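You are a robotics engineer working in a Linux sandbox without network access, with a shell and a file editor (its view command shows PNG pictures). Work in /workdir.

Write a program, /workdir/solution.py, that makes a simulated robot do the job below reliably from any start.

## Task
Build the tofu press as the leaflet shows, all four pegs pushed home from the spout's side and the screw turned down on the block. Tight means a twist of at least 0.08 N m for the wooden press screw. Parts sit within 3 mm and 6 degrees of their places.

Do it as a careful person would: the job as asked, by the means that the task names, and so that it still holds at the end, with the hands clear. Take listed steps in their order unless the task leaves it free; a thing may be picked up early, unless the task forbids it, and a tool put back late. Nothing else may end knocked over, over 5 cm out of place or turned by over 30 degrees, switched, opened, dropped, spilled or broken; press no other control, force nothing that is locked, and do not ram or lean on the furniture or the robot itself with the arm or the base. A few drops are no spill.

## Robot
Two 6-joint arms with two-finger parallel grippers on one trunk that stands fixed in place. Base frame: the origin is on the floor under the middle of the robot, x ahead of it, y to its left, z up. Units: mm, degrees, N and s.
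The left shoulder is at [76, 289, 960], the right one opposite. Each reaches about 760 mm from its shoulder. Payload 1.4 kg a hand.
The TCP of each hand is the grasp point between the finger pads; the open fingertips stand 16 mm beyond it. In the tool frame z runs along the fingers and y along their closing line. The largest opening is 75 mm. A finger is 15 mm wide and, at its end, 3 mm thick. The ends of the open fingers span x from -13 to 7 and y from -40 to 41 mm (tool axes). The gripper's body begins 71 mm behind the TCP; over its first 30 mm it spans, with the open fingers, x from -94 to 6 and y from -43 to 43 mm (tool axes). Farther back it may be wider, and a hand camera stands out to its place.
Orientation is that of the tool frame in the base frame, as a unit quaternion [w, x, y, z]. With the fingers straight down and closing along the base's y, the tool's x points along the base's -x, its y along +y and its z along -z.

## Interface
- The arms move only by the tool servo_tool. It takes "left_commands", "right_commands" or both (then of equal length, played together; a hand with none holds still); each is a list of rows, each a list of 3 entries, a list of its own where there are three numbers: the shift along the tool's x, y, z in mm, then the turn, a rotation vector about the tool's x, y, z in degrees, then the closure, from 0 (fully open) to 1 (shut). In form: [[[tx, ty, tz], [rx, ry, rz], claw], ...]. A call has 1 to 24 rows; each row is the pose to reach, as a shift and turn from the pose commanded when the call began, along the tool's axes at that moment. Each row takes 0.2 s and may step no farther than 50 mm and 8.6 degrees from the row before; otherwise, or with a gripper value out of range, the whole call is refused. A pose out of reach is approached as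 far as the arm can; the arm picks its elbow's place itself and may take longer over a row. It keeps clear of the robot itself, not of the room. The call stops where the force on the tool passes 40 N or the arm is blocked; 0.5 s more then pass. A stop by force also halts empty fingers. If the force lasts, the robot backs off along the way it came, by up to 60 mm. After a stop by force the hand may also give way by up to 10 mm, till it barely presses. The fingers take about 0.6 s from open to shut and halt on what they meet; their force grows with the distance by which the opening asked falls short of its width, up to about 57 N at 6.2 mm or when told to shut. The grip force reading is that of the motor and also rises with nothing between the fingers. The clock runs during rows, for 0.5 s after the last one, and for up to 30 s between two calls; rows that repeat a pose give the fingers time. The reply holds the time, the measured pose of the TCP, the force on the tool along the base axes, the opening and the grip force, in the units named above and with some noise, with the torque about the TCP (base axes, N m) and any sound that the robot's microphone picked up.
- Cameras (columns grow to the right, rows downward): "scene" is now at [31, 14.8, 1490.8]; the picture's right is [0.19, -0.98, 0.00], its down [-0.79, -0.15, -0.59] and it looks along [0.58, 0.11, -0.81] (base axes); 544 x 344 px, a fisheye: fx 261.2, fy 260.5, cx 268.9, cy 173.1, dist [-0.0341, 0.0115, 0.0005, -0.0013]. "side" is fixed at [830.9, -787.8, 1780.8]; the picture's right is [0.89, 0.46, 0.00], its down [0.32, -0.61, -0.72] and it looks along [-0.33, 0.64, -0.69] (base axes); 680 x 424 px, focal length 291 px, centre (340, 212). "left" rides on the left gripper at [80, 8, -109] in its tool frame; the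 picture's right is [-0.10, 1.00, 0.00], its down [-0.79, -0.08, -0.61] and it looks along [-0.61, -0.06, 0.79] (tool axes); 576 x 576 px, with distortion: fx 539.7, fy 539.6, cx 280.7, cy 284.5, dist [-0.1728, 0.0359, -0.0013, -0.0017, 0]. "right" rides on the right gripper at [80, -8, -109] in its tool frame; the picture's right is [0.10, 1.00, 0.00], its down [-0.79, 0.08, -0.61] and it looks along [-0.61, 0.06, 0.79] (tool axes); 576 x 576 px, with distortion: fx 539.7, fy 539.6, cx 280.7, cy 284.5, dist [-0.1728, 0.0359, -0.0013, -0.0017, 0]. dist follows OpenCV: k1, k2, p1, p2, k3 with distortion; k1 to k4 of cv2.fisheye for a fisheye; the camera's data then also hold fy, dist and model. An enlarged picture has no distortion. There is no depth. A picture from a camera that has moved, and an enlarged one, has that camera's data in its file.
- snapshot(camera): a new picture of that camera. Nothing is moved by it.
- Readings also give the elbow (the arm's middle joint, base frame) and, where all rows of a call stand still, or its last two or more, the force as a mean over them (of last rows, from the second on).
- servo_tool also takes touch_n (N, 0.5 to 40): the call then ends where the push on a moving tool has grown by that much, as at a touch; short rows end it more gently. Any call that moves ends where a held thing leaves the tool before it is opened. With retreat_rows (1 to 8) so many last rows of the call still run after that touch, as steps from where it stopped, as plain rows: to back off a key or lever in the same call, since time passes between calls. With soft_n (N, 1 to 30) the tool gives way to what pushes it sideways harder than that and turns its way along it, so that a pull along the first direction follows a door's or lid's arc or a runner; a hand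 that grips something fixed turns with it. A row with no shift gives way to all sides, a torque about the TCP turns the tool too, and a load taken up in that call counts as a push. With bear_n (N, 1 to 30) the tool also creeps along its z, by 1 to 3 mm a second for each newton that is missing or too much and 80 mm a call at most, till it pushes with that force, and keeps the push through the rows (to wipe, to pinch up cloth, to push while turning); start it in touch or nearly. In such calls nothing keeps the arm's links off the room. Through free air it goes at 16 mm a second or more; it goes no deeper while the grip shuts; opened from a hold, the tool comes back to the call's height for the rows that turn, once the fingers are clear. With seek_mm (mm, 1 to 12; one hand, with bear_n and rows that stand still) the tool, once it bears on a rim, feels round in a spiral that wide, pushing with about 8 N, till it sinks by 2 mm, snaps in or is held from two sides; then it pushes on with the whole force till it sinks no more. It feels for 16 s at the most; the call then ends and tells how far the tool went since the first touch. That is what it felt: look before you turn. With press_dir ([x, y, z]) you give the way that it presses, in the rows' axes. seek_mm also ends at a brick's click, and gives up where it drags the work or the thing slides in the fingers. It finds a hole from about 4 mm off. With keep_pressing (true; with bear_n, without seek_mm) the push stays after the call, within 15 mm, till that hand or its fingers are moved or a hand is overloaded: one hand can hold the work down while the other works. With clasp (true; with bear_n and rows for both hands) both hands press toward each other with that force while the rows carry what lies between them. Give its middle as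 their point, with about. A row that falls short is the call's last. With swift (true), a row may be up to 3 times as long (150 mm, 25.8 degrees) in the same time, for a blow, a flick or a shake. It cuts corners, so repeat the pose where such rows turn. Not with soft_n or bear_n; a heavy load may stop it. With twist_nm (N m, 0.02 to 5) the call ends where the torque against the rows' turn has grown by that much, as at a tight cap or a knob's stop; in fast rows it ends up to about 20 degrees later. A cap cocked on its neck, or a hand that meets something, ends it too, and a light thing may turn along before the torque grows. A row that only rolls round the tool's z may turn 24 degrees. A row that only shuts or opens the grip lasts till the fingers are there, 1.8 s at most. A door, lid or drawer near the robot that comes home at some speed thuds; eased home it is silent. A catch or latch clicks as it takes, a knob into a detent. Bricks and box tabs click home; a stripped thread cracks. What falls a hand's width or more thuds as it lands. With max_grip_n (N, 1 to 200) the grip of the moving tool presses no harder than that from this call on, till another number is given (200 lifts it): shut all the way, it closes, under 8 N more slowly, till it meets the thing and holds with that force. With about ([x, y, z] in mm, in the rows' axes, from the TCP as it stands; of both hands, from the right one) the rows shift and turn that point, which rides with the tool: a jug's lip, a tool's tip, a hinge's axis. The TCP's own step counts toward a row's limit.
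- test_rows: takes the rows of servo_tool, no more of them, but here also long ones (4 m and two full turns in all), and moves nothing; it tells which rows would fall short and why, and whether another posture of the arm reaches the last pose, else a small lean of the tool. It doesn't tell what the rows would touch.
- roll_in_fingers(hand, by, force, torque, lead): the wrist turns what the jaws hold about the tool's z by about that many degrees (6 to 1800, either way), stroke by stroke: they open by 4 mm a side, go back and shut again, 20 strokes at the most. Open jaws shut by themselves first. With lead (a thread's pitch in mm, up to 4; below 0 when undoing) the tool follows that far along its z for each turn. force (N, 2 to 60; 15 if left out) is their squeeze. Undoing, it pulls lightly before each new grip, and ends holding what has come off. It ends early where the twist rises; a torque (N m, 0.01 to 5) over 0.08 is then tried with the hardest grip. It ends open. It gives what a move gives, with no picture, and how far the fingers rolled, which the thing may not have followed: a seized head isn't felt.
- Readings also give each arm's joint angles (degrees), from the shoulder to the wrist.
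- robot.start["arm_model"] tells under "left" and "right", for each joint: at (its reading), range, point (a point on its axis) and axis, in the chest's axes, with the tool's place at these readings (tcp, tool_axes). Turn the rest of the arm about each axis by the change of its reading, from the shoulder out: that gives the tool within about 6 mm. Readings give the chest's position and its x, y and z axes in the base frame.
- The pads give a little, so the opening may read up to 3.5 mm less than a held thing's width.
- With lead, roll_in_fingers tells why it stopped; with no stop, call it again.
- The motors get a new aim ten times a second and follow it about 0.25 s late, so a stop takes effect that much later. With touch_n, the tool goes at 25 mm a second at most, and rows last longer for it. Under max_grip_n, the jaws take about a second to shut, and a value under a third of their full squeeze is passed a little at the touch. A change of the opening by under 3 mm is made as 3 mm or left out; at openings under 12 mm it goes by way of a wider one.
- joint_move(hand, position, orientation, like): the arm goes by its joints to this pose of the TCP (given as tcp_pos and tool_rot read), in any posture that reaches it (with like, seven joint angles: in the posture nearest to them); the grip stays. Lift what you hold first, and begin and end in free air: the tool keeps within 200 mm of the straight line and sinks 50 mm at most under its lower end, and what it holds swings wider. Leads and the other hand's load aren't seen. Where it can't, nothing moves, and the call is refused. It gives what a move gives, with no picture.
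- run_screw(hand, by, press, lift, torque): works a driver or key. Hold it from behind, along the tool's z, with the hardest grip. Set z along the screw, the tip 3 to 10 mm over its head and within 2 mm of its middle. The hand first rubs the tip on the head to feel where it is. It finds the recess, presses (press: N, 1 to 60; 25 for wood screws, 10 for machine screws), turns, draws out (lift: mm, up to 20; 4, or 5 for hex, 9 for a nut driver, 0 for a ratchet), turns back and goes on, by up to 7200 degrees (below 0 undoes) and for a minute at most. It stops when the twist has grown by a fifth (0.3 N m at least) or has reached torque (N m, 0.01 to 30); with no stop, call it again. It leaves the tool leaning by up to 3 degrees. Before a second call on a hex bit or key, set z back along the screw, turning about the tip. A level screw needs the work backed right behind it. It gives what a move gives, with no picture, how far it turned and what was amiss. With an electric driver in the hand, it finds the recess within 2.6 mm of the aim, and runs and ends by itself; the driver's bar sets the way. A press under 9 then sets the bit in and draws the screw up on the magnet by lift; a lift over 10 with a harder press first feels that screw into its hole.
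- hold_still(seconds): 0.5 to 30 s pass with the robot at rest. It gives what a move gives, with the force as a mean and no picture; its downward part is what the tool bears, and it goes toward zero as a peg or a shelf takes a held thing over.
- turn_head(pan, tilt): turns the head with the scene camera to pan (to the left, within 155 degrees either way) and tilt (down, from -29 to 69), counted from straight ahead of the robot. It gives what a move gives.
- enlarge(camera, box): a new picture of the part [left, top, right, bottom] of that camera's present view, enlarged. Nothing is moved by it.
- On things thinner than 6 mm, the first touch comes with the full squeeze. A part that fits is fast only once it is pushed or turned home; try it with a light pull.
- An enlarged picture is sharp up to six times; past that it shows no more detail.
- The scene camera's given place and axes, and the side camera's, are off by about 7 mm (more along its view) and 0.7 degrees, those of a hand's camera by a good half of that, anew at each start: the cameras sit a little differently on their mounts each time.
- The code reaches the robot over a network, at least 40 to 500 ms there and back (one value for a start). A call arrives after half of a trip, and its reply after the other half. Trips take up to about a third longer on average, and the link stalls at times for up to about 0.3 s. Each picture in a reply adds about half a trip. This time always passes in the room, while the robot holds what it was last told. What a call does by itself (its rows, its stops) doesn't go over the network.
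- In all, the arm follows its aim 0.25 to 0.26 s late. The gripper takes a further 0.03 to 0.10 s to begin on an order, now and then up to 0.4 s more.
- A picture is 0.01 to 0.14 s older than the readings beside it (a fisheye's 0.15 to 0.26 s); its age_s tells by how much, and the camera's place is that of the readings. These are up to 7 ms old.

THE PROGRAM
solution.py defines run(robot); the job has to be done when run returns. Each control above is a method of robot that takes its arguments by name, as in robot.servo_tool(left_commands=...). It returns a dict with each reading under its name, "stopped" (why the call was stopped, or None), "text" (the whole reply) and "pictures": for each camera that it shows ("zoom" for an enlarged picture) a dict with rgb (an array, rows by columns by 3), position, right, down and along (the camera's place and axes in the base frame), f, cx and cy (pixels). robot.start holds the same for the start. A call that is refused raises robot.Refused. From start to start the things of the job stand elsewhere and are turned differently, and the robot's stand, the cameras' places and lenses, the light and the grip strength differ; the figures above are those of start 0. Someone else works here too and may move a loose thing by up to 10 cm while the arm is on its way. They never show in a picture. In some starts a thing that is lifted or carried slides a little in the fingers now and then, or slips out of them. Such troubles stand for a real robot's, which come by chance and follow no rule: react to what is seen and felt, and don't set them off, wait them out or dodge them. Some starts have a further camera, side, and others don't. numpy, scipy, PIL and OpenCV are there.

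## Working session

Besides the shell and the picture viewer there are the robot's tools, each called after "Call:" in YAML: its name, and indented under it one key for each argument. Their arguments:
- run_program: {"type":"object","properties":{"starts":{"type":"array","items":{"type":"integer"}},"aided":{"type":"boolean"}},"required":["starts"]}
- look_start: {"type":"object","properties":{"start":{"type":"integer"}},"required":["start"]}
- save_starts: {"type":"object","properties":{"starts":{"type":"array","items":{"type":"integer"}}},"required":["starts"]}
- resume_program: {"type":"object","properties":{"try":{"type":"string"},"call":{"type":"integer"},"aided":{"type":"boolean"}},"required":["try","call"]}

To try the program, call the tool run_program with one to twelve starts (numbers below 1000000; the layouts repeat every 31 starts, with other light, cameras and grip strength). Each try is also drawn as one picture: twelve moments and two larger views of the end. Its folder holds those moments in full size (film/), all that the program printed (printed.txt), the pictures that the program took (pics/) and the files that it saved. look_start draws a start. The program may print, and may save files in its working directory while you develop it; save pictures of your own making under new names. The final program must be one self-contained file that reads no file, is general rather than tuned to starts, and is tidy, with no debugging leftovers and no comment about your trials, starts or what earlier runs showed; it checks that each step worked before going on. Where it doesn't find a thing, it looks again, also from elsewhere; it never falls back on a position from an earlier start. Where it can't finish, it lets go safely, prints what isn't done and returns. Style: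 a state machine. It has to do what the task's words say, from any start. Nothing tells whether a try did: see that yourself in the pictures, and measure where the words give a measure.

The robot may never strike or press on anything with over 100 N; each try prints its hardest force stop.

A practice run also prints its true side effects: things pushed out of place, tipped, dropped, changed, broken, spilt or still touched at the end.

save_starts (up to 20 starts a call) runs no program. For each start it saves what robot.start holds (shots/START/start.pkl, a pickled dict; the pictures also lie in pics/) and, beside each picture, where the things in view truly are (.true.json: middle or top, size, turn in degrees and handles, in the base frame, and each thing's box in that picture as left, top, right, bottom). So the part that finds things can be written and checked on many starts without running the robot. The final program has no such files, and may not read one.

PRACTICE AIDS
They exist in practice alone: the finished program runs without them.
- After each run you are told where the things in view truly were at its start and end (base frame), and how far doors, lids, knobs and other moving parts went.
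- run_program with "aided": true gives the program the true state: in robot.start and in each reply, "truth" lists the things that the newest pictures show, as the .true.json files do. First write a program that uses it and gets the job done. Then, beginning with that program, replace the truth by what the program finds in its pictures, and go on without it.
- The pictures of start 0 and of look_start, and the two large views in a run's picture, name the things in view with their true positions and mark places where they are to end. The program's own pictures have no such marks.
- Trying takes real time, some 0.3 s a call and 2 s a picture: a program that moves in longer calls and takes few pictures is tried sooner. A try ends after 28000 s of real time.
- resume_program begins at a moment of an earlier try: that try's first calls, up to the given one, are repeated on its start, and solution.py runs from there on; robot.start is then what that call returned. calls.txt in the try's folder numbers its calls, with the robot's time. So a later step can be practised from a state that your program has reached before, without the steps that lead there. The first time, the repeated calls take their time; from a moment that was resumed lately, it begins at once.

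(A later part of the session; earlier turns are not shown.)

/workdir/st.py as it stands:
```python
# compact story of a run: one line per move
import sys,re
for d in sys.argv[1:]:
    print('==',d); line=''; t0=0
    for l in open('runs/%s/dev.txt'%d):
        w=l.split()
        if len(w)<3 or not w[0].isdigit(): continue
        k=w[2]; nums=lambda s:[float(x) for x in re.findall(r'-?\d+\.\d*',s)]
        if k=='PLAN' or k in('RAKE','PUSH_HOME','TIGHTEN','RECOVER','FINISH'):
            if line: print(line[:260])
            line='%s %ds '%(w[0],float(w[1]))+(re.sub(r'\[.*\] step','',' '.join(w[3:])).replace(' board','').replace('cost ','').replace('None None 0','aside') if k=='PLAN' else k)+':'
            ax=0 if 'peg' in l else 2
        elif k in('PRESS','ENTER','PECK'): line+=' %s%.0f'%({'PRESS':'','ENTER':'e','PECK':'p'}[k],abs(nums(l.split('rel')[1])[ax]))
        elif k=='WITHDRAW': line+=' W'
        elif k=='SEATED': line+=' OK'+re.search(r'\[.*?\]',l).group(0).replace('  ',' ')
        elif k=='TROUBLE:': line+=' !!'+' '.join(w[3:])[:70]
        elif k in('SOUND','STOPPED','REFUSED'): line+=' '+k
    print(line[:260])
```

Call:
run_program:
  starts: [3,32,39,33,35,36,37,38,40,41,43,45]
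  aided: true

```text
start 3: the program ran to its end; ended at 1715 s after 964 calls; force stops 0; side effects: none; picture: runs/016_start3/film.png
truly, at the start (base frame, mm): tofu press base middle [570.0, 10.0, 771.0], turned -90.0 degrees; long side board middle [670.0, 325.0, 781.0], turned -90.0 degrees; long side board middle [615.0, 325.0, 781.0], turned -90.0 degrees; short end board middle [560.0, 370.0, 777.0], turned -90.0 degrees; short end board middle [505.0, 370.0, 777.0], turned -90.0 degrees; slatted drain grate middle [392.0, -112.0, 748.0], turned -176.0 degrees; press lid middle [508.0, -276.0, 776.0], turned -93.0 degrees; round pressure block middle [408.0, 4.0, 753.0], turned 51.0 degrees; press upright middle [653.0, -286.0, 757.0], turned -3.0 degrees; press upright middle [591.0, -283.0, 757.0], turned -3.0 degrees; cross beam middle [510.0, -408.0, 758.0], turned -3.0 degrees; locking peg middle [425.0, 427.0, 755.0], turned -90.0 degrees; locking peg middle [425.0, 383.0, 755.0], turned -90.0 degrees; locking peg middle [425.0, 339.0, 755.0], turned -90.0 degrees; locking peg middle [425.0, 295.0, 755.0], turned -90.0 degrees; wooden press screw middle [397.0, 104.0, 749.0], turned -113.0 degrees
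truly, at the end (base frame, mm): tofu press base middle [459.0, 26.0, 771.0], turned -99.0 degrees; long side board middle [424.0, 31.0, 795.0], turned -99.0 degrees; long side board middle [516.0, 16.0, 795.0], turned -99.0 degrees; short end board middle [481.0, 94.0, 799.0], turned 171.0 degrees; short end board middle [459.0, -47.0, 799.0], turned 171.0 degrees; slatted drain grate middle [471.0, 23.0, 777.0], turned -99.0 degrees; press lid middle [470.0, 24.0, 814.0], turned -99.0 degrees; round pressure block middle [470.0, 25.0, 848.0], turned 111.0 degrees; press upright middle [450.0, -100.0, 840.0], turned 81.0 degrees; press upright middle [490.0, 147.0, 840.0], turned 81.0 degrees; cross beam middle [470.0, 23.0, 881.0], turned 81.0 degrees; locking peg middle [444.0, -99.0, 785.0], turned -99.0 degrees; locking peg middle [482.0, 148.0, 786.0], turned -100.0 degrees; locking peg middle [441.0, -99.0, 897.0], turned -100.0 degrees; locking peg middle [482.0, 148.0, 897.0], turned -96.0 degrees; wooden press screw middle [470.0, 23.0, 894.0], turned 40.0 degrees
The press is built and its screw is tight.
steps 15 troubles 0 calls 964 clock 1714.0 cpu 130

start 32: the program ran to its end; ended at 1811 s after 1153 calls; force stops 0; side effects: none; picture: runs/016_start32/film.png
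truly, at the start (base frame, mm): tofu press base middle [538.0, -38.0, 771.0], turned -91.0 degrees; long side board middle [613.0, 288.0, 781.0], turned -88.0 degrees; long side board middle [558.0, 286.0, 781.0], turned -88.0 degrees; short end board middle [501.0, 329.0, 777.0], turned -88.0 degrees; short end board middle [446.0, 327.0, 777.0], turned -88.0 degrees; slatted drain grate middle [357.0, -336.0, 755.0], turned -88.0 degrees; press lid middle [460.0, -332.0, 776.0], turned -88.0 degrees; round pressure block middle [479.0, 186.0, 760.0], turned -167.0 degrees; press upright middle [605.0, -328.0, 757.0], turned 2.0 degrees; press upright middle [543.0, -331.0, 757.0], turned 2.0 degrees; cross beam middle [475.0, -463.0, 758.0], turned 2.0 degrees; locking peg middle [364.0, 380.0, 755.0], turned -88.0 degrees; locking peg middle [366.0, 336.0, 755.0], turned -88.0 degrees; locking peg middle [368.0, 292.0, 755.0], turned -88.0 degrees; locking peg middle [370.0, 248.0, 755.0], turned -88.0 degrees; wooden press screw middle [337.0, -92.0, 749.0], turned -141.0 degrees
truly, at the end (base frame, mm): tofu press base middle [471.0, -54.0, 771.0], turned -86.0 degrees; long side board middle [436.0, -57.0, 795.0], turned -86.0 degrees; long side board middle [527.0, -51.0, 795.0], turned -86.0 degrees; short end board middle [476.0, 17.0, 799.0], turned 4.0 degrees; short end board middle [485.0, -125.0, 799.0], turned -176.0 degrees; slatted drain grate middle [481.0, -55.0, 777.0], turned -86.0 degrees; press lid middle [480.0, -54.0, 814.0], turned 94.0 degrees; round pressure block middle [480.0, -53.0, 848.0], turned -154.0 degrees; press upright middle [491.0, -178.0, 840.0], turned 94.0 degrees; press upright middle [474.0, 72.0, 840.0], turned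 94.0 degrees; cross beam middle [482.0, -52.0, 881.0], turned 94.0 degrees; locking peg middle [484.0, -179.0, 785.0], turned -86.0 degrees; locking peg middle [467.0, 71.0, 785.0], turned -85.0 degrees; locking peg middle [483.0, -177.0, 897.0], turned -90.0 degrees; locking peg middle [465.0, 72.0, 897.0], turned -89.0 degrees; wooden press screw middle [482.0, -52.0, 894.0], turned 52.0 degrees
The press is built and its screw is tight.
steps 15 troubles 0 calls 1153 clock 1810.5 cpu 188

start 39: the program ran to its end; ended at 339 s after 210 calls; force stops 0; side effects: none; picture: runs/016_start39/film.png
truly, at the start (base frame, mm): tofu press base middle [575.0, 59.0, 771.0], turned -90.0 degrees; long side board middle [663.0, 373.0, 781.0], turned -91.0 degrees; long side board middle [608.0, 374.0, 781.0], turned -91.0 degrees; short end board middle [553.0, 419.0, 777.0], turned -91.0 degrees; short end board middle [498.0, 420.0, 777.0], turned -91.0 degrees; slatted drain grate middle [415.0, -232.0, 755.0], turned 85.0 degrees; press lid middle [511.0, -232.0, 776.0], turned -94.0 degrees; round pressure block middle [370.0, 170.0, 753.0], turned 18.0 degrees; press upright middle [656.0, -243.0, 757.0], turned -4.0 degrees; press upright middle [594.0, -239.0, 757.0], turned -4.0 degrees; cross beam middle [513.0, -364.0, 758.0], turned -4.0 degrees; locking peg middle [419.0, 478.0, 755.0], turned -91.0 degrees; locking peg middle [419.0, 434.0, 755.0], turned -91.0 degrees; locking peg middle [418.0, 390.0, 755.0], turned -91.0 degrees; locking peg middle [418.0, 346.0, 755.0], turned -91.0 degrees; wooden press screw middle [384.0, 52.0, 749.0], turned 57.0 degrees
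truly, at the end (base frame, mm): tofu press base middle [465.0, 64.0, 771.0], turned -92.0 degrees; long side board middle [431.0, 65.0, 795.0], turned -92.0 degrees; long side board middle [523.0, 62.0, 795.0], turned -92.0 degrees; short end board middle [480.0, 135.0, 799.0], turned 179.0 degrees; short end board middle [475.0, -8.0, 799.0], turned 178.0 degrees; slatted drain grate middle [415.0, -232.0, 755.0], turned 85.0 degrees; press lid middle [511.0, -232.0, 776.0], turned -94.0 degrees; round pressure block middle [455.0, 293.0, 770.0], turned 52.0 degrees; press upright middle [656.0, -243.0, 757.0], turned -4.0 degrees; press upright middle [594.0, -239.0, 757.0], turned -4.0 degrees; cross beam middle [513.0, -364.0, 758.0], turned -4.0 degrees; locking peg middle [426.0, 494.0, 755.0], turned -93.0 degrees; locking peg middle [424.0, 450.0, 755.0], turned -93.0 degrees; locking peg middle [422.0, 406.0, 755.0], turned -93.0 degrees; locking peg middle [420.0, 362.0, 755.0], turned -93.0 degrees; wooden press screw middle [420.0, -454.0, 749.0], turned -30.0 degrees
choose: the grate is out of reach
choose: the grate is out of reach
choose: the grate is out of reach
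choose: the grate is out of reach
choose: the grate is out of reach
choose: the grate is out of reach
Not done: grate not fitted, lid not fitted, block not fitted, upright not fitted, upright not fitted, peg not fitted, peg not fitted, beam not fitted, peg not fitted, peg not fitted, screw not fitted, screw not tight
steps 4 troubles 6 calls 210 clock 316.0 cpu 60

start 33: the program ran to its end; ended at 535 s after 296 calls; force stops 0; side effects: none; picture: runs/016_start33/film.png
truly, at the start (base frame, mm): tofu press base middle [502.0, -85.0, 771.0], turned -93.0 degrees; long side board middle [620.0, 225.0, 781.0], turned -90.0 degrees; long side board middle [565.0, 225.0, 781.0], turned -90.0 degrees; short end board middle [510.0, 270.0, 777.0], turned -90.0 degrees; short end board middle [455.0, 270.0, 777.0], turned -90.0 degrees; slatted drain grate middle [351.0, -366.0, 755.0], turned -91.0 degrees; press lid middle [454.0, -368.0, 776.0], turned -91.0 degrees; round pressure block middle [337.0, -8.0, 753.0], turned -81.0 degrees; press upright middle [599.0, -372.0, 757.0], turned -1.0 degrees; press upright middle [537.0, -371.0, 757.0], turned -1.0 degrees; cross beam middle [462.0, -500.0, 758.0], turned -1.0 degrees; locking peg middle [375.0, 327.0, 755.0], turned -90.0 degrees; locking peg middle [375.0, 283.0, 755.0], turned -90.0 degrees; locking peg middle [375.0, 239.0, 755.0], turned -90.0 degrees; locking peg middle [375.0, 195.0, 755.0], turned -90.0 degrees; wooden press screw middle [334.0, -161.0, 749.0], turned -80.0 degrees
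truly, at the end (base frame, mm): tofu press base middle [459.0, -94.0, 771.0], turned -92.0 degrees; long side board middle [425.0, -94.0, 795.0], turned -92.0 degrees; long side board middle [545.0, -106.0, 775.0], turned -92.0 degrees; short end board middle [510.0, 270.0, 777.0], turned -90.0 degrees; short end board middle [379.0, 451.0, 770.0], turned 1.0 degrees; slatted drain grate middle [351.0, -366.0, 755.0], turned -91.0 degrees; press lid middle [454.0, -368.0, 776.0], turned -91.0 degrees; round pressure block middle [379.0, 403.0, 753.0], turned -21.0 degrees; press upright middle [599.0, -372.0, 757.0], turned -1.0 degrees; press upright middle [537.0, -371.0, 757.0], turned -1.0 degrees; cross beam middle [462.0, -500.0, 758.0], turned -1.0 degrees; locking peg middle [375.0, 327.0, 755.0], turned -90.0 degrees; locking peg middle [375.0, 283.0, 755.0], turned -90.0 degrees; locking peg middle [375.0, 239.0, 755.0], turned -90.0 degrees; locking peg middle [375.0, 195.0, 755.0], turned -90.0 degrees; wooden press screw middle [369.0, -586.0, 749.0], turned -49.0 degrees
fetch: the base is not where it was expected
fit: the end board does not go in
search: no long board is found
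choose: the long board is out of reach
choose: the long board is out of reach
choose: the long board is out of reach
Not done: long board not fitted, end board not fitted, end board not fitted, grate not fitted, lid not fitted, block not fitted, upright not fitted, upright not fitted, peg not fitted, peg not fitted, beam not fitted, peg not fitted, peg not fitted, screw not fitted, screw not tight
steps 1 troubles 6 calls 296 clock 506.9 cpu 95

start 35: the program ran to its end; ended at 1302 s after 764 calls; force stops 0; side effects: none; picture: runs/016_start35/film.png
truly, at the start (base frame, mm): tofu press base middle [594.0, 14.0, 771.0], turned -93.0 degrees; long side board middle [661.0, 338.0, 781.0], turned -90.0 degrees; long side board middle [606.0, 338.0, 781.0], turned -90.0 degrees; short end board middle [552.0, 384.0, 777.0], turned -90.0 degrees; short end board middle [497.0, 384.0, 777.0], turned -90.0 degrees; slatted drain grate middle [384.0, -101.0, 748.0], turned -109.0 degrees; press lid middle [512.0, -277.0, 776.0], turned -94.0 degrees; round pressure block middle [419.0, 153.0, 753.0], turned 17.0 degrees; press upright middle [656.0, -289.0, 757.0], turned -4.0 degrees; press upright middle [594.0, -285.0, 757.0], turned -4.0 degrees; cross beam middle [512.0, -409.0, 758.0], turned -4.0 degrees; locking peg middle [417.0, 441.0, 755.0], turned -90.0 degrees; locking peg middle [417.0, 397.0, 755.0], turned -90.0 degrees; locking peg middle [417.0, 353.0, 755.0], turned -90.0 degrees; locking peg middle [416.0, 309.0, 755.0], turned -90.0 degrees; wooden press screw middle [423.0, 68.0, 749.0], turned 87.0 degrees
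truly, at the end (base frame, mm): tofu press base middle [459.0, 31.0, 771.0], turned -93.0 degrees; long side board middle [424.0, 33.0, 795.0], turned -94.0 degrees; long side board middle [516.0, 27.0, 795.0], turned -93.0 degrees; short end board middle [474.0, 101.0, 799.0], turned 177.0 degrees; short end board middle [466.0, -41.0, 799.0], turned 177.0 degrees; slatted drain grate middle [469.0, 29.0, 777.0], turned -93.0 degrees; press lid middle [469.0, 29.0, 814.0], turned -94.0 degrees; round pressure block middle [469.0, 29.0, 848.0], turned 103.0 degrees; press upright middle [464.0, -94.0, 840.0], turned 87.0 degrees; press upright middle [477.0, 156.0, 840.0], turned 87.0 degrees; cross beam middle [471.0, 32.0, 881.0], turned 87.0 degrees; locking peg middle [470.0, 157.0, 897.0], turned -92.0 degrees; locking peg middle [457.0, -93.0, 896.0], turned -94.0 degrees; locking peg middle [471.0, 156.0, 785.0], turned -94.0 degrees; locking peg middle [457.0, -94.0, 785.0], turned -94.0 degrees; wooden press screw middle [471.0, 32.0, 894.0], turned 47.0 degrees
The press is built and its screw is tight.
steps 15 troubles 0 calls 764 clock 1300.4 cpu 100

start 36: the program ran to its end; ended at 1243 s after 700 calls; force stops 0; side effects: none; picture: runs/016_start36/film.png
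truly, at the start (base frame, mm): tofu press base middle [543.0, -90.0, 771.0], turned -87.0 degrees; long side board middle [610.0, 221.0, 781.0], turned -91.0 degrees; long side board middle [555.0, 222.0, 781.0], turned -91.0 degrees; short end board middle [501.0, 268.0, 777.0], turned -91.0 degrees; short end board middle [446.0, 270.0, 777.0], turned -91.0 degrees; slatted drain grate middle [360.0, -390.0, 755.0], turned -86.0 degrees; press lid middle [463.0, -383.0, 776.0], turned -86.0 degrees; round pressure block middle [468.0, 141.0, 760.0], turned -91.0 degrees; press upright middle [608.0, -376.0, 757.0], turned 4.0 degrees; press upright middle [546.0, -380.0, 757.0], turned 4.0 degrees; cross beam middle [482.0, -514.0, 758.0], turned 4.0 degrees; locking peg middle [367.0, 329.0, 755.0], turned -91.0 degrees; locking peg middle [366.0, 285.0, 755.0], turned -91.0 degrees; locking peg middle [365.0, 241.0, 755.0], turned -91.0 degrees; locking peg middle [364.0, 197.0, 755.0], turned -91.0 degrees; wooden press screw middle [346.0, -201.0, 749.0], turned -129.0 degrees
truly, at the end (base frame, mm): tofu press base middle [470.0, -90.0, 771.0], turned -90.0 degrees; long side board middle [434.0, -91.0, 795.0], turned -90.0 degrees; long side board middle [527.0, -91.0, 795.0], turned -90.0 degrees; short end board middle [481.0, -20.0, 799.0], turned 0.0 degrees; short end board middle [481.0, -162.0, 799.0], turned 0.0 degrees; slatted drain grate middle [482.0, -91.0, 777.0], turned 90.0 degrees; press lid middle [480.0, -91.0, 814.0], turned 90.0 degrees; round pressure block middle [479.0, -92.0, 848.0], turned -32.0 degrees; press upright middle [482.0, -215.0, 840.0], turned 90.0 degrees; press upright middle [481.0, 35.0, 840.0], turned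 90.0 degrees; cross beam middle [520.0, -31.0, 840.0], turned 94.0 degrees; locking peg middle [482.0, 35.0, 897.0], turned -88.0 degrees; locking peg middle [482.0, -215.0, 897.0], turned -95.0 degrees; locking peg middle [475.0, 34.0, 785.0], turned -90.0 degrees; locking peg middle [475.0, -215.0, 785.0], turned -90.0 degrees; wooden press screw middle [476.0, -49.0, 849.0], turned -116.0 degrees
wind: the screw is not where it was expected
search: no screw is found
search: no screw is found
search: no screw is found
search: no screw is found
search: no screw is found
Not done: screw not fitted, screw not tight
steps 14 troubles 6 calls 700 clock 1104.6 cpu 239

start 37: the program ran to its end; ended at 1807 s after 1115 calls; force stops 1, the hardest at 43 N; side effects: none; picture: runs/016_start37/film.png
truly, at the start (base frame, mm): tofu press base middle [469.0, -140.0, 771.0], turned -90.0 degrees; long side board middle [570.0, 175.0, 781.0], turned -90.0 degrees; long side board middle [515.0, 175.0, 781.0], turned -90.0 degrees; short end board middle [460.0, 220.0, 777.0], turned -90.0 degrees; short end board middle [405.0, 220.0, 777.0], turned -90.0 degrees; slatted drain grate middle [288.0, -226.0, 748.0], turned -178.0 degrees; press lid middle [415.0, -421.0, 776.0], turned -87.0 degrees; round pressure block middle [430.0, 92.0, 760.0], turned -90.0 degrees; press upright middle [560.0, -415.0, 757.0], turned 3.0 degrees; press upright middle [498.0, -418.0, 757.0], turned 3.0 degrees; cross beam middle [433.0, -552.0, 758.0], turned 3.0 degrees; locking peg middle [325.0, 277.0, 755.0], turned -90.0 degrees; locking peg middle [325.0, 233.0, 755.0], turned -90.0 degrees; locking peg middle [325.0, 189.0, 755.0], turned -90.0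 degrees; locking peg middle [325.0, 145.0, 755.0], turned -90.0 degrees; wooden press screw middle [476.0, 380.0, 749.0], turned -38.0 degrees
truly, at the end (base frame, mm): tofu press base middle [486.0, -140.0, 771.0], turned -84.0 degrees; long side board middle [452.0, -144.0, 795.0], turned -84.0 degrees; long side board middle [543.0, -135.0, 795.0], turned -84.0 degrees; short end board middle [490.0, -68.0, 799.0], turned 6.0 degrees; short end board middle [504.0, -209.0, 799.0], turned -174.0 degrees; slatted drain grate middle [496.0, -139.0, 777.0], turned -84.0 degrees; press lid middle [496.0, -138.0, 814.0], turned 96.0 degrees; round pressure block middle [496.0, -137.0, 848.0], turned -54.0 degrees; press upright middle [511.0, -264.0, 840.0], turned 96.0 degrees; press upright middle [485.0, -15.0, 840.0], turned 96.0 degrees; cross beam middle [498.0, -138.0, 881.0], turned 96.0 degrees; locking peg middle [504.0, -263.0, 785.0], turned -85.0 degrees; locking peg middle [478.0, -15.0, 785.0], turned -84.0 degrees; locking peg middle [503.0, -264.0, 897.0], turned -90.0 degrees; locking peg middle [479.0, -15.0, 896.0], turned -85.0 degrees; wooden press screw middle [498.0, -138.0, 899.0], turned -171.0 degrees
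fit: the end board does not go in
push_home: the right arm was stopped: stopped in row 10 (right hand): the force on the tool passed its limit at 43 N (the readings are from after the stop); the commanded pose is now the measured one
Not done: screw not tight
steps 15 troubles 2 calls 1115 clock 1807.2 cpu 186

start 38: the program ran to its end; ended at 1630 s after 905 calls; force stops 0; side effects: tofu peg is still touched; picture: runs/016_start38/film.png
truly, at the start (base frame, mm): tofu press base middle [532.0, 12.0, 771.0], turned -88.0 degrees; long side board middle [620.0, 325.0, 781.0], turned -90.0 degrees; long side board middle [565.0, 325.0, 781.0], turned -90.0 degrees; short end board middle [510.0, 370.0, 777.0], turned -90.0 degrees; short end board middle [455.0, 370.0, 777.0], turned -90.0 degrees; slatted drain grate middle [369.0, -279.0, 755.0], turned -91.0 degrees; press lid middle [472.0, -281.0, 776.0], turned -91.0 degrees; round pressure block middle [358.0, 106.0, 753.0], turned -24.0 degrees; press upright middle [617.0, -285.0, 757.0], turned -1.0 degrees; press upright middle [555.0, -284.0, 757.0], turned -1.0 degrees; cross beam middle [479.0, -413.0, 758.0], turned -1.0 degrees; locking peg middle [375.0, 427.0, 755.0], turned -90.0 degrees; locking peg middle [375.0, 383.0, 755.0], turned -90.0 degrees; locking peg middle [375.0, 339.0, 755.0], turned -90.0 degrees; locking peg middle [375.0, 295.0, 755.0], turned -90.0 degrees; wooden press screw middle [372.0, 183.0, 772.0], turned 114.0 degrees
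truly, at the end (base frame, mm): tofu press base middle [467.0, 25.0, 771.0], turned -89.0 degrees; long side board middle [432.0, 24.0, 795.0], turned -89.0 degrees; long side board middle [524.0, 25.0, 795.0], turned 91.0 degrees; short end board middle [478.0, 96.0, 799.0], turned 1.0 degrees; short end board middle [479.0, -47.0, 799.0], turned -179.0 degrees; slatted drain grate middle [478.0, 24.0, 777.0], turned -89.0 degrees; press lid middle [477.0, 23.0, 814.0], turned -89.0 degrees; round pressure block middle [477.0, 24.0, 848.0], turned -14.0 degrees; press upright middle [480.0, -100.0, 840.0], turned 91.0 degrees; press upright middle [477.0, 150.0, 840.0], turned 91.0 degrees; cross beam middle [479.0, -413.0, 758.0], turned -1.0 degrees; locking peg middle [376.0, 427.0, 755.0], turned -90.0 degrees; locking peg middle [375.0, 383.0, 755.0], turned -90.0 degrees; locking peg middle [423.0, -97.0, 779.0], turned -89.0 degrees; locking peg middle [380.0, 500.0, 747.0], turned -90.0 degrees; wooden press screw middle [352.0, 580.0, 749.0], turned -149.0 degrees
fit: the peg does not go in
fit: the peg does not go in
fit: the peg does not go in
fit: the peg does not go in
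fit: the peg does not go in
fit: the peg does not go in
Not done: peg not fitted, peg not fitted, beam not fitted, peg not fitted, peg not fitted, screw not fitted, screw not tight
steps 9 troubles 6 calls 905 clock 1629.4 cpu 161

start 40: the program ran to its end; ended at 1822 s after 1193 calls; force stops 0; side effects: none; picture: runs/016_start40/film.png
truly, at the start (base frame, mm): tofu press base middle [563.0, -50.0, 771.0], turned -90.0 degrees; long side board middle [657.0, 273.0, 781.0], turned -90.0 degrees; long side board middle [602.0, 273.0, 781.0], turned -90.0 degrees; short end board middle [547.0, 318.0, 777.0], turned -90.0 degrees; short end board middle [492.0, 318.0, 777.0], turned -90.0 degrees; slatted drain grate middle [412.0, -340.0, 755.0], turned -86.0 degrees; press lid middle [515.0, -333.0, 776.0], turned -86.0 degrees; round pressure block middle [527.0, 179.0, 760.0], turned 10.0 degrees; press upright middle [659.0, -326.0, 757.0], turned 4.0 degrees; press upright middle [597.0, -330.0, 757.0], turned 4.0 degrees; cross beam middle [533.0, -464.0, 758.0], turned 4.0 degrees; locking peg middle [412.0, 375.0, 755.0], turned -90.0 degrees; locking peg middle [412.0, 331.0, 755.0], turned -90.0 degrees; locking peg middle [412.0, 287.0, 755.0], turned -90.0 degrees; locking peg middle [412.0, 243.0, 755.0], turned -90.0 degrees; wooden press screw middle [394.0, 68.0, 749.0], turned -1.0 degrees
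truly, at the end (base frame, mm): tofu press base middle [467.0, -54.0, 771.0], turned -88.0 degrees; long side board middle [432.0, -54.0, 795.0], turned -88.0 degrees; long side board middle [525.0, -52.0, 795.0], turned -88.0 degrees; short end board middle [476.0, 18.0, 799.0], turned -178.0 degrees; short end board middle [482.0, -125.0, 799.0], turned -179.0 degrees; slatted drain grate middle [479.0, -55.0, 777.0], turned -88.0 degrees; press lid middle [479.0, -53.0, 814.0], turned -88.0 degrees; round pressure block middle [479.0, -54.0, 848.0], turned 31.0 degrees; press upright middle [482.0, -178.0, 840.0], turned 92.0 degrees; press upright middle [473.0, 72.0, 840.0], turned 92.0 degrees; cross beam middle [477.0, -54.0, 881.0], turned 92.0 degrees; locking peg middle [475.0, -179.0, 896.0], turned -88.0 degrees; locking peg middle [467.0, 71.0, 896.0], turned -87.0 degrees; locking peg middle [468.0, 71.0, 785.0], turned -88.0 degrees; locking peg middle [476.0, -178.0, 785.0], turned -88.0 degrees; wooden press screw middle [477.0, -54.0, 895.0], turned -40.0 degrees
tighten: the screw is not where it was expected
Not done: screw not tight
steps 15 troubles 1 calls 1193 clock 1821.3 cpu 148

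start 41: the program ran to its end; ended at 1843 s after 1034 calls; force stops 0; side effects: none; picture: runs/016_start41/film.png
truly, at the start (base frame, mm): tofu press base middle [501.0, -33.0, 771.0], turned -86.0 degrees; long side board middle [620.0, 275.0, 781.0], turned -90.0 degrees; long side board middle [565.0, 275.0, 781.0], turned -90.0 degrees; short end board middle [510.0, 320.0, 777.0], turned -90.0 degrees; short end board middle [455.0, 320.0, 777.0], turned -90.0 degrees; slatted drain grate middle [356.0, -327.0, 755.0], turned -90.0 degrees; press lid middle [459.0, -326.0, 776.0], turned -90.0 degrees; round pressure block middle [294.0, 172.0, 753.0], turned -22.0 degrees; press upright middle [604.0, -327.0, 757.0], turned 0.0 degrees; press upright middle [542.0, -327.0, 757.0], turned 0.0 degrees; cross beam middle [471.0, -458.0, 758.0], turned 0.0 degrees; locking peg middle [375.0, 377.0, 755.0], turned -90.0 degrees; locking peg middle [375.0, 333.0, 755.0], turned -90.0 degrees; locking peg middle [375.0, 289.0, 755.0], turned -90.0 degrees; locking peg middle [375.0, 245.0, 755.0], turned -90.0 degrees; wooden press screw middle [337.0, -6.0, 749.0], turned -12.0 degrees
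truly, at the end (base frame, mm): tofu press base middle [459.0, -63.0, 771.0], turned -86.0 degrees; long side board middle [424.0, -65.0, 795.0], turned -86.0 degrees; long side board middle [516.0, -60.0, 795.0], turned -87.0 degrees; short end board middle [465.0, 9.0, 799.0], turned 4.0 degrees; short end board middle [473.0, -134.0, 799.0], turned -177.0 degrees; slatted drain grate middle [469.0, -64.0, 777.0], turned -87.0 degrees; press lid middle [469.0, -64.0, 814.0], turned -87.0 degrees; round pressure block middle [470.0, -63.0, 848.0], turned -89.0 degrees; press upright middle [478.0, -186.0, 840.0], turned 94.0 degrees; press upright middle [462.0, 63.0, 840.0], turned 94.0 degrees; cross beam middle [471.0, -61.0, 881.0], turned 94.0 degrees; locking peg middle [471.0, -186.0, 785.0], turned -86.0 degrees; locking peg middle [456.0, 63.0, 785.0], turned -87.0 degrees; locking peg middle [470.0, -186.0, 897.0], turned -90.0 degrees; locking peg middle [454.0, 64.0, 897.0], turned -86.0 degrees; wooden press screw middle [471.0, -61.0, 901.0], turned -108.0 degrees
fit: the peg does not go in
fetch: the peg is not where it was expected
Not done: screw not tight
steps 15 troubles 2 calls 1034 clock 1841.9 cpu 169

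start 43: the program ran to its end; ended at 1510 s after 845 calls; force stops 0; side effects: none; picture: runs/016_start43/film.png
truly, at the start (base frame, mm): tofu press base middle [508.0, 17.0, 771.0], turned -93.0 degrees; long side board middle [620.0, 325.0, 781.0], turned -90.0 degrees; long side board middle [565.0, 325.0, 781.0], turned -90.0 degrees; short end board middle [510.0, 370.0, 777.0], turned -90.0 degrees; short end board middle [455.0, 370.0, 777.0], turned -90.0 degrees; slatted drain grate middle [361.0, -270.0, 755.0], turned -95.0 degrees; press lid middle [464.0, -279.0, 776.0], turned -95.0 degrees; round pressure block middle [344.0, 136.0, 753.0], turned -13.0 degrees; press upright middle [608.0, -293.0, 757.0], turned -5.0 degrees; press upright middle [546.0, -288.0, 757.0], turned -5.0 degrees; cross beam middle [462.0, -411.0, 758.0], turned -5.0 degrees; locking peg middle [375.0, 427.0, 755.0], turned -90.0 degrees; locking peg middle [375.0, 383.0, 755.0], turned -90.0 degrees; locking peg middle [375.0, 339.0, 755.0], turned -90.0 degrees; locking peg middle [375.0, 295.0, 755.0], turned -90.0 degrees; wooden press screw middle [349.0, 46.0, 749.0], turned 72.0 degrees
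truly, at the end (base frame, mm): tofu press base middle [460.0, 22.0, 771.0], turned -91.0 degrees; long side board middle [425.0, 23.0, 795.0], turned -91.0 degrees; long side board middle [517.0, 21.0, 795.0], turned -91.0 degrees; short end board middle [472.0, 93.0, 799.0], turned -1.0 degrees; short end board middle [470.0, -50.0, 799.0], turned 179.0 degrees; slatted drain grate middle [471.0, 20.0, 777.0], turned -91.0 degrees; press lid middle [472.0, 21.0, 814.0], turned -91.0 degrees; round pressure block middle [472.0, 22.0, 848.0], turned 56.0 degrees; press upright middle [470.0, -103.0, 840.0], turned 89.0 degrees; press upright middle [474.0, 147.0, 840.0], turned 89.0 degrees; cross beam middle [472.0, 22.0, 881.0], turned 89.0 degrees; locking peg middle [468.0, 147.0, 785.0], turned -91.0 degrees; locking peg middle [463.0, -103.0, 785.0], turned -91.0 degrees; locking peg middle [467.0, 147.0, 897.0], turned -92.0 degrees; locking peg middle [462.0, -103.0, 897.0], turned -91.0 degrees; wooden press screw middle [472.0, 22.0, 894.0], turned 130.0 degrees
fit: the peg does not go in
fit: the peg does not go in
The press is built and its screw is tight.
steps 15 troubles 2 calls 845 clock 1509.0 cpu 149

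start 45: the program ran to its end; ended at 1804 s after 1116 calls; force stops 0; side effects: none; picture: runs/016_start45/film.png
truly, at the start (base frame, mm): tofu press base middle [536.0, -38.0, 771.0], turned -92.0 degrees; long side board middle [610.0, 273.0, 781.0], turned -94.0 degrees; long side board middle [555.0, 277.0, 781.0], turned -94.0 degrees; short end board middle [503.0, 325.0, 777.0], turned -94.0 degrees; short end board middle [448.0, 329.0, 777.0], turned -94.0 degrees; slatted drain grate middle [361.0, -324.0, 755.0], turned -88.0 degrees; press lid middle [464.0, -321.0, 776.0], turned -88.0 degrees; round pressure block middle [330.0, 56.0, 753.0], turned -78.0 degrees; press upright middle [609.0, -319.0, 757.0], turned 2.0 degrees; press upright middle [547.0, -321.0, 757.0], turned 2.0 degrees; cross beam middle [478.0, -453.0, 758.0], turned 2.0 degrees; locking peg middle [372.0, 391.0, 755.0], turned -94.0 degrees; locking peg middle [369.0, 347.0, 755.0], turned -94.0 degrees; locking peg middle [366.0, 303.0, 755.0], turned -94.0 degrees; locking peg middle [363.0, 259.0, 755.0], turned -94.0 degrees; wooden press screw middle [344.0, -107.0, 749.0], turned -165.0 degrees
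truly, at the end (base frame, mm): tofu press base middle [462.0, -51.0, 771.0], turned -92.0 degrees; long side board middle [427.0, -50.0, 795.0], turned -92.0 degrees; long side board middle [520.0, -52.0, 795.0], turned -91.0 degrees; short end board middle [475.0, 21.0, 799.0], turned 179.0 degrees; short end board middle [472.0, -122.0, 799.0], turned 179.0 degrees; slatted drain grate middle [474.0, -50.0, 777.0], turned -92.0 degrees; press lid middle [473.0, -51.0, 814.0], turned -92.0 degrees; round pressure block middle [473.0, -50.0, 848.0], turned 167.0 degrees; press upright middle [471.0, -176.0, 840.0], turned 88.0 degrees; press upright middle [477.0, 73.0, 840.0], turned 88.0 degrees; cross beam middle [475.0, -51.0, 881.0], turned 88.0 degrees; locking peg middle [465.0, -176.0, 896.0], turned -92.0 degrees; locking peg middle [471.0, 74.0, 785.0], turned -92.0 degrees; locking peg middle [472.0, 74.0, 896.0], turned -92.0 degrees; locking peg middle [464.0, -175.0, 785.0], turned -92.0 degrees; wooden press screw middle [475.0, -51.0, 901.0], turned -162.0 degrees
fit: the right arm was stopped: stopped in row 6 (right hand): the held thing left the tool; the commanded pose is now the measured one
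fit: the right arm was stopped: stopped in row 6 (right hand): the held thing left the tool; the commanded pose is now the measured one
fetch: the upright is not where it was expected
fit: the peg does not go in
Not done: screw not tight
steps 15 troubles 4 calls 1116 clock 1803.0 cpu 150
```

```bash
cd /workdir; for s in 3 32 35; do echo == $s; grep -E "STATE|OVERTW|SOUND|STROKE|PUSH_HOME|WIND|TROUBLE" runs/016_start$s/dev.txt | cut -c1-110 | awk '{printf "%s; ", $0} /STATE/{print ""}' | sed 's/  */ /g' | head -40; done
```

```text
== 3
 385 713.5 PUSH_HOME; 428 786.2 PUSH_HOME; 500 918.4 PUSH_HOME; 536 975.0 PUSH_HOME; 576 1054.8 WIND; 589 1076.9 STATE pegs [-0.7 -0.2 0.2 0.1] room 12.5 snug True tight False; 
 593 1084.8 STATE pegs [-0.8 -1.4 0.1 0. ] room 12.6 snug True tight False; 
 640 1148.0 STATE pegs [-0.7 -1.3 0.1 0. ] room 12.5 snug False tight False; 
 640 1148.0 STROKE right w17 sweep 100 [ 1.1 -0.1 130.1] [ 0.7 -0.5 -101.9]; 644 1156.3 STATE pegs [1.1 1.9 0.2 0. ] room 11.7 snug False tight False; 
 644 1156.3 PUSH_HOME; 654 1177.3 WIND; 671 1215.8 STATE pegs [ 0.9 -0.4 0.2 0.1] room 9.8 snug True tight False; 
 675 1225.0 STATE pegs [-0.8 -1.5 0.2 0.4] room 11.0 snug True tight False; 
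 719 1284.4 STATE pegs [-0.8 -1.4 0.2 0.4] room 10.3 snug False tight False; 
 719 1284.4 STROKE right w17 sweep 100 [ 1.3 -0.4 127.6] [ 0.6 -0.8 -101.8]; 723 1292.5 STATE pegs [-0.5 -0.8 0.2 0.2] room 10.4 snug False tight False; 
 723 1292.5 WIND; 746 1338.8 STATE pegs [-0.6 -0.8 0.2 0.8] room 5.8 snug True tight False; 
 750 1346.5 STATE pegs [-0.7 0.2 0.5 0.9] room 5.5 snug True tight False; 
 789 1403.3 STATE pegs [-0.5 0.2 0.5 0.9] room 3.6 snug False tight False; 
 789 1403.3 STROKE right w57 sweep 80 [ 1.2 0.4 121.6] [ 1. -0.2 153.2]; 793 1411.9 STATE pegs [-0.1 0.6 0.6 1. ] room 3.7 snug False tight False; 
 793 1411.9 WIND; 805 1436.3 STATE pegs [0.1 0.6 0.6 1. ] room 4.8 snug True tight False; 
 809 1444.2 STATE pegs [-0.3 -0.8 0.8 0.9] room 4.1 snug True tight False; 
 846 1497.9 STATE pegs [-0.3 -0.5 1. 0.9] room 3.1 snug False tight False; 
 846 1497.9 STROKE right w57 sweep 80 [ 1. 0.4 121.2] [ -0.2 -0.7 -22.8]; 850 1506.0 STATE pegs [2.2 2.4 0.9 1. ] room 3.4 snug False tight False; 
 850 1506.0 PUSH_HOME; 860 1527.5 PUSH_HOME; 873 1557.3 WIND; 889 1587.8 STATE pegs [-0.6 -0.4 1. 0.7] room 1.7 snug False tight False; 
 893 1595.6 STATE pegs [-1.5 -1.6 1.3 0.8] room 1.8 snug False tight False; 
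 893 1595.6 WIND; 906 1621.2 STATE pegs [-1. -1.6 1.3 0.9] room 1.3 snug True tight False; 
 909 1627.2 STATE pegs [-0.1 0.1 1.3 0.7] room 0.9 snug True tight False; 
 930 1658.4 STATE pegs [-0.1 0.2 1.3 0.7] room 0.4 snug True tight True; 
 930 1658.4 STROKE right w17 sweep 90 [ 0.9 1.1 117.9] [ -0.5 -0.2 139.4]; 934 1666.4 STATE pegs [-0.1 1. 1.3 0.8] room 0.8 snug True tight True; 
 934 1666.4 OVERTWIST 4; 949 1692.0 STATE pegs [-0.1 1.1 1.3 0.8] room 0.6 snug True tight True; 
 949 1692.0 STROKE right w17 sweep 80 [ 1.6 1.2 117.6] [ -0. -0.4 138.4]; 949 1692.0 OVERTWIST 7; 964 1714.0 STATE pegs [-0.3 1.3 1.3 0.8] room 0.4 snug True tight True; 
 964 1714.0 STROKE right w17 sweep 80 [ -2.2 7.4 117.4] [ -0.2 0.6 128.8]; == 32
 407 659.1 PUSH_HOME; 441 716.7 PUSH_HOME; 506 815.2 PUSH_HOME; 574 922.4 WIND; 589 946.4 STATE pegs [ 0.4 0.3 -0.7 -0.6] room 13.4 snug True tight False; 
 593 954.0 STATE pegs [ 0.5 0.4 -1.1 0. ] room 13.2 snug True tight False; 
 635 1006.3 STATE pegs [ 0.5 0.6 -0.5 -0. ] room 8.7 snug False tight False; 
 635 1006.3 STROKE right w57 sweep 100 [ 0.6 0.4 126. ] [ -0.5 -0.4 -21.4]; 639 1014.4 STATE pegs [ 0.5 0.6 -0.1 2.9] room 9.7 snug False tight False; 
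 639 1014.4 PUSH_HOME; 649 1035.5 WIND; 666 1072.8 STATE pegs [ 0.5 0.6 -0.1 -0.7] room 10.1 snug True tight False; 
 670 1080.2 STATE pegs [ 1. 0.4 -0.3 -1.4] room 10.2 snug True tight False; 
 714 1134.5 STATE pegs [ 1. 0.8 0.2 -1.3] room 6.5 snug False tight False; 
 714 1134.5 STROKE right w57 sweep 100 [ 1.4 -0.2 123.8] [ -0.3 -0.5 -21.6]; 718 1141.6 STATE pegs [ 1.1 0.8 0.1 -0.4] room 7.2 snug False tight False; 
 718 1141.6 WIND; 732 1168.7 STATE pegs [ 1.1 0.8 0.1 -0.4] room 6.6 snug True tight False; 
 736 1176.0 STATE pegs [ 1.2 0.9 0.5 -0.6] room 6.5 snug True tight False; 
 780 1231.2 STATE pegs [ 1.2 1.3 0.6 -0.6] room 4.1 snug False tight False; 
 780 1231.2 STROKE right w57 sweep 100 [ 1.5 -0.3 121.5] [ -0.6 -0.2 -21.6]; 784 1239.3 STATE pegs [1.2 1.1 1.1 2.4] room 4.7 snug False tight False; 
 784 1239.3 PUSH_HOME; 794 1261.2 WIND; 811 1298.6 STATE pegs [ 1.2 1.1 1.1 -0.9] room 4.3 snug True tight False; 
 815 1305.8 STATE pegs [ 1.5 1.2 0.5 -1.3] room 4.5 snug True tight False; 
 815 1305.8 PUSH_HOME; 869 1388.2 STATE pegs [ 0.1 1.4 0.4 -1. ] room 1.7 snug False tight False; 
 869 1388.2 STROKE right w57 sweep 100 [ 1.6 -0.1 119.6] [ -0.9 -0.3 -21.7]; 873 1396.3 STATE pegs [-0. 1.4 0.6 1.8] room 2.2 snug False tight False; 
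 873 1396.3 PUSH_HOME; 883 1417.7 WIND; 898 1449.0 STATE pegs [-0. 0.9 -0. -1. ] room 3.9 snug True tight False; 
 901 1455.1 STATE pegs [ 0.3 0.9 -0.1 -1. ] room 4.0 snug True tight False; 
 943 1505.9 STATE pegs [ 0.3 0.9 0. -1.1] room 2.6 snug False tight False; 
 943 1505.9 STROKE left w17 sweep 100 [ 1.6 0.1 121.1] [ -0.3 0.3 179.2]; 947 1513.4 STATE pegs [ 0.3 0.9 0. -1.5] room 3.4 snug False tight False; 
 947 1513.4 WIND; 961 1538.6 STATE pegs [ 0.3 0.8 0.3 -1.5] room 3.0 snug True tight False; 
 964 1544.1 STATE pegs [ 0.5 0.7 0.1 -1.6] room 2.6 snug True tight False; 
1009 1595.7 STATE pegs [ 0.5 0.7 0.2 -1.6] room -1.4 snug True tight False; 
1009 1595.7 STROKE right w57 sweep 100 [ 1.7 0.7 116.6] [ -0.3 0.2 170.9]; 1013 1603.3 STATE pegs [0.6 0.6 1.3 1.7] room -0.9 snug True tight False; 
1013 1603.3 PUSH_HOME; 1069 1682.9 STATE pegs [0.6 0.6 1.3 0. ] room 0.0 snug True tight False; 
1069 1682.9 STROKE right w17 sweep 100 [ 1.3 0.5 118. ] [-0.1 0.5 69.3]; 1073 1690.9 STATE pegs [0.7 0.5 0.1 0.7] room 0.1 snug True tight False; 
1119 1747.1 STATE pegs [0.7 0.6 0.1 0.9] room -2.7 snug True tight False; 
1119 1747.1 STROKE right w57 sweep 100 [ 0.8 0.6 114.9] [ -0.3 0. -31.4]; 1123 1755.4 STATE pegs [0.8 0.6 0.9 1.4] room -1.7 snug True tight False; 
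1123 1755.4 PUSH_HOME; 1153 1810.5 STATE pegs [ 0.7 0.4 1.4 -0.6] room 0.1 snug True tight True; 
1153 1810.5 STROKE right w17 sweep 100 [ 1. 0.6 117.9] [ -0.1 -0.1 -41.7]; == 35
 393 695.2 PUSH_HOME; 431 762.6 PUSH_HOME; 552 966.5 WIND; 582 1019.7 STATE pegs [-0.3 -0.3 -0. -1. ] room 7.2 snug False tight False; 
 586 1027.4 STATE pegs [ 0.2 -0. -0.1 -0.5] room 6.5 snug False tight False; 
 586 1027.4 WIND; 598 1049.0 STATE pegs [-0. 0.1 -0.1 -0.5] room 6.4 snug True tight False; 
 602 1056.7 STATE pegs [-1.1 0.2 -0. -1.4] room 6.6 snug True tight False; 
 646 1113.1 STATE pegs [-1.2 0.2 -0. -0.7] room 5.3 snug False tight False; 
 646 1113.1 STROKE left w17 sweep 100 [ 1.6 -0.4 122.2] [ 0.1 -0.3 -151.8]; 649 1119.4 STATE pegs [-1.2 0.3 0.1 -0.5] room 5.9 snug False tight False; 
 649 1119.4 WIND; 664 1148.8 STATE pegs [-0.5 0.2 0.1 -0.5] room 4.8 snug True tight False; 
 668 1156.5 STATE pegs [-0. 0.2 0.2 -0.2] room 4.4 snug True tight False; 
 714 1214.9 STATE pegs [-0.6 0.3 0.2 -0. ] room 3.3 snug False tight False; 
 714 1214.9 STROKE left w17 sweep 100 [ 2.1 0.1 120.2] [ 0.1 -1.7 -179.9]; 718 1222.3 STATE pegs [-0.1 0.3 0.1 0.5] room 2.9 snug False tight False; 
 718 1222.3 WIND; 735 1255.0 STATE pegs [-0.1 0.3 0.1 0.5] room 1.1 snug True tight False; 
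 738 1261.2 STATE pegs [-0.3 0.3 0.2 0.5] room 0.6 snug True tight False; 
 760 1292.6 STATE pegs [-0.3 0.3 0.1 0.3] room 0.7 snug True tight True; 
 760 1292.6 STROKE right w17 sweep 90 [ 1.3 0.7 117.5] [ -0.6 0.8 139.8]; 764 1300.4 STATE pegs [-0.2 0.3 0. 0.9] room 0.9 snug True tight True; 
```

```bash
cd /workdir && for s in 3 32 35 36 37 40; do python st.py 016_start$s | grep -vE "TIGHTEN: *$|RAKE: *$|aside: *$|PUSH_HOME: *$" | sed 's/ OK\[.*\]/ OK/; s/([-0-9, ]*) //' | awk '{$2="";printf "%s | ", $0}' | sed 's/  */ /g' ; echo; done
```

```text
== | 88 long left 1.3 w17 0 0: e2 0 OK | 112 long left 1.6 w17 1 0: e0 1 OK | 138 end left 0.2 w12 2 0: e56 46 29 29 29 29 20 6 0 OK | 171 end left 3.2 w12 3 0: e55 43 29 22 3 0 OK | 204 grate right 4.8 w14 4 0: e52 44 26 8 0 OK | 231 lid right 0.1 w20 5 0: e35 23 0 OK | 257 block left 1.3 w45 6 0: e5 1 OK | 292 upright right 4.0 w34 7 0: e35 26 6 0 OK | 328 upright right 3.4 w34 8 0: e34 23 5 0 OK | 354 peg left 4.2 w16 9 0: e43 33 15 12 2 OK | 395 peg left 4.4 w16 10 12: e49 48 38 33 29 18 13 OK | 439 beam right 2.0 w42 11 0: e42 27 12 0 OK | 467 peg left 3.0 w16 12 0: e45 45 36 26 2 OK | 509 peg left 2.5 w16 13 0: e32 23 2 OK | 548 screw left 3.4 w57 14 0: e11 2 3 OK | 934 FINISH: | 
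== | 51 long left 1.3 w17 0 0: e1 0 OK | 78 long left 1.3 w17 1 0: e0 1 OK | 103 end left 6.2 w12 2 0: e54 52 28 30 27 25 24 23 22 22 21 W e56 47 30 28 26 25 23 22 21 20 W e58 47 31 28 19 8 1 OK | 182 end left 0.2 w12 3 0: e54 41 30 29 29 29 23 12 0 OK | 214 grate right 3.7 w14 4 0: e53 44 22 1 OK | 241 lid right 0.1 w20 5 0: e35 28 10 1 OK | 267 block left 1.3 w45 6 0: e2 1 OK | 292 upright right 3.9 w34 7 0: e35 27 11 1 OK | 328 upright right 3.4 w34 8 0: e34 25 9 1 OK | 375 peg left 6.4 w16 9 0: e46 35 14 2 1 OK | 418 peg left 4.7 w16 10 12: e43 32 12 OK | 452 beam right 2.0 w42 11 0: e43 31 10 1 OK | 479 peg left 3.5 w16 12 12: e34 23 2 OK | 517 peg left 2.4 w16 13 0: e33 24 6 4 OK | 544 screw right 3.6 w57 14 0: e10 5 5 OK | 
== | 97 long left 1.3 w17 0 0: e2 1 OK | 120 long left 1.3 w17 1 0: e2 1 OK | 144 end left 0.2 w12 2 0: e57 47 27 24 4 1 OK | 171 end left 0.2 w12 3 0: e54 44 24 2 2 OK | 203 grate right 4.8 w14 4 0: e55 47 28 9 0 OK | 232 lid right 0.1 w20 5 0: e36 24 6 0 OK | 256 block left 1.3 w45 6 0: e3 2 OK | 289 upright right 4.0 w34 7 0: e36 28 9 1 OK | 322 upright right 3.3 w34 8 0: e33 23 2 0 OK | 350 peg left 5.4 w16 9 12: e51 50 52 50 W e44 35 14 OK | 406 peg left 4.4 w16 10 12: e44 34 20 13 OK | 442 beam right 2.0 w42 11 0: e45 34 20 0 OK | 470 peg left 2.8 w16 12 0: e33 23 3 4 OK | 498 peg left 2.0 w16 13 0: e32 23 5 4 OK | 523 screw left 2.8 w57 14 0: e11 2 3 OK | 764 FINISH: | 
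== | 51 long left 1.3 w17 0 0: e2 1 OK | 78 long left 1.3 w17 1 0: e2 2 OK | 123 end left 3.4 w12 2 0: e58 49 28 22 2 1 OK | 155 end left 0.2 w12 3 0: e54 45 26 6 1 OK | 181 grate right 3.8 w14 4 0: e52 42 24 6 0 OK | 208 lid right 0.1 w20 5 0: e35 24 4 0 OK | 235 block left 1.3 w45 6 0: e4 1 OK | 285 upright right 4.2 w34 7 0: e33 23 4 1 OK | 320 upright right 4.2 w34 8 0: e39 39 35 27 11 0 OK | 352 peg right 8.3 w16 9 12: e48 46 32 24 13 OK | 394 peg left 5.3 w16 10 12: e44 33 13 OK | 428 beam right 2.6 w42 11 0: e48 47 48 37 36 37 28 27 29 18 17 16 3 18 2 OK | 480 peg left 3.0 w16 12 0: e33 23 2 7 OK | 513 peg left 2.4 w16 13 0: e33 23 2 OK | 546 screw right 3.6 w57 14 0: e8 13 OK !!the screw is not where it was expected | 607 RECOVER: !!no screw is found | 628 RECOVER: !!no screw is found | 646 RECOVER: !!no screw is found | 664 RECOVER: !!no screw is found | 682 RECOVER: !!no screw is found | 
== | 22 long left 1.7 w17 0 0: e2 1 OK | 46 long left 1.3 w17 1 0: e0 0 OK | 70 end right 2.1 w12 2 0: e53 44 29 29 30 29 30 30 29 30 29 29 30 29 29 30 W e53 42 29 29 30 29 30 29 29 29 30 30 30 29 29 30 W e53 42 29 29 29 30 29 29 29 30 29 29 30 29 29 30 W e53 42 30 29 30 29 30 30 30 30 29 30 30 29 29 30 W !!the end board d | 193 RECOVER: | 202 RECOVER: | 211 long right 0.3 w12 0 0: e2 0 OK | 232 long right 0.3 w12 1 0: e2 1 OK | 257 end right 0.2 w12 2 0: e53 43 23 3 1 OK | 285 end left 0.2 w12 3 0: e52 40 22 2 0 OK | 335 grate right 3.7 w14 4 0: e50 37 16 1 OK | 360 lid right 0.1 w20 5 0: e34 24 4 1 OK | 386 block left 1.3 w45 6 0: e3 1 OK | 409 upright right 3.5 w34 7 0: e32 20 1 OK | 456 upright right 4.5 w34 8 0: e34 25 7 0 OK | 548 peg left 9.0 w16 9 28: e48 47 48 47 39 31 26 OK | 583 PUSH_HOME: STOPPED !!the right arm was stopped: stopped in row 10 (right hand): the force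 o | 592 RECOVER: | 610 peg left 4.8 w16 10 12: e45 34 15 14 OK | 647 beam right 4.0 w42 11 0: e42 30 12 1 OK | 685 peg left 4.1 w16 12 0: e32 22 1 OK | 720 peg left 2.6 w16 13 0: e33 24 6 5 OK | 769 screw left 3.8 w57 14 0: e11 0 OK | 
== | 52 long left 1.3 w17 0 0: e0 0 OK | 76 long left 1.5 w17 1 0: e1 0 OK | 99 end left 4.5 w12 2 0: e54 43 20 0 OK | 127 end left 1.5 w12 3 0: e53 39 22 2 0 OK | 155 grate right 3.8 w14 4 0: e51 41 22 2 OK | 183 lid right 0.1 w20 5 0: e33 22 2 0 OK | 209 block left 1.3 w45 6 0: e2 1 OK | 244 upright right 3.7 w34 7 0: e36 31 15 0 OK | 279 upright right 3.4 w34 8 0: e32 23 4 1 OK | 307 peg left 8.1 w16 9 28: e52 51 52 52 W e53 52 52 52 W e43 33 23 OK | 383 peg left 4.5 w16 10 12: e46 35 16 13 OK | 418 beam right 2.1 w42 11 0: e43 31 15 0 OK | 445 peg left 3.1 w16 12 0: e32 21 1 4 OK | 472 peg left 2.3 w16 13 0: e32 22 3 4 OK | 496 screw left 3.7 w57 14 0: e10 1 OK | 894 TIGHTEN: !!the screw is not where it was expected | 942 RECOVER: | 
```

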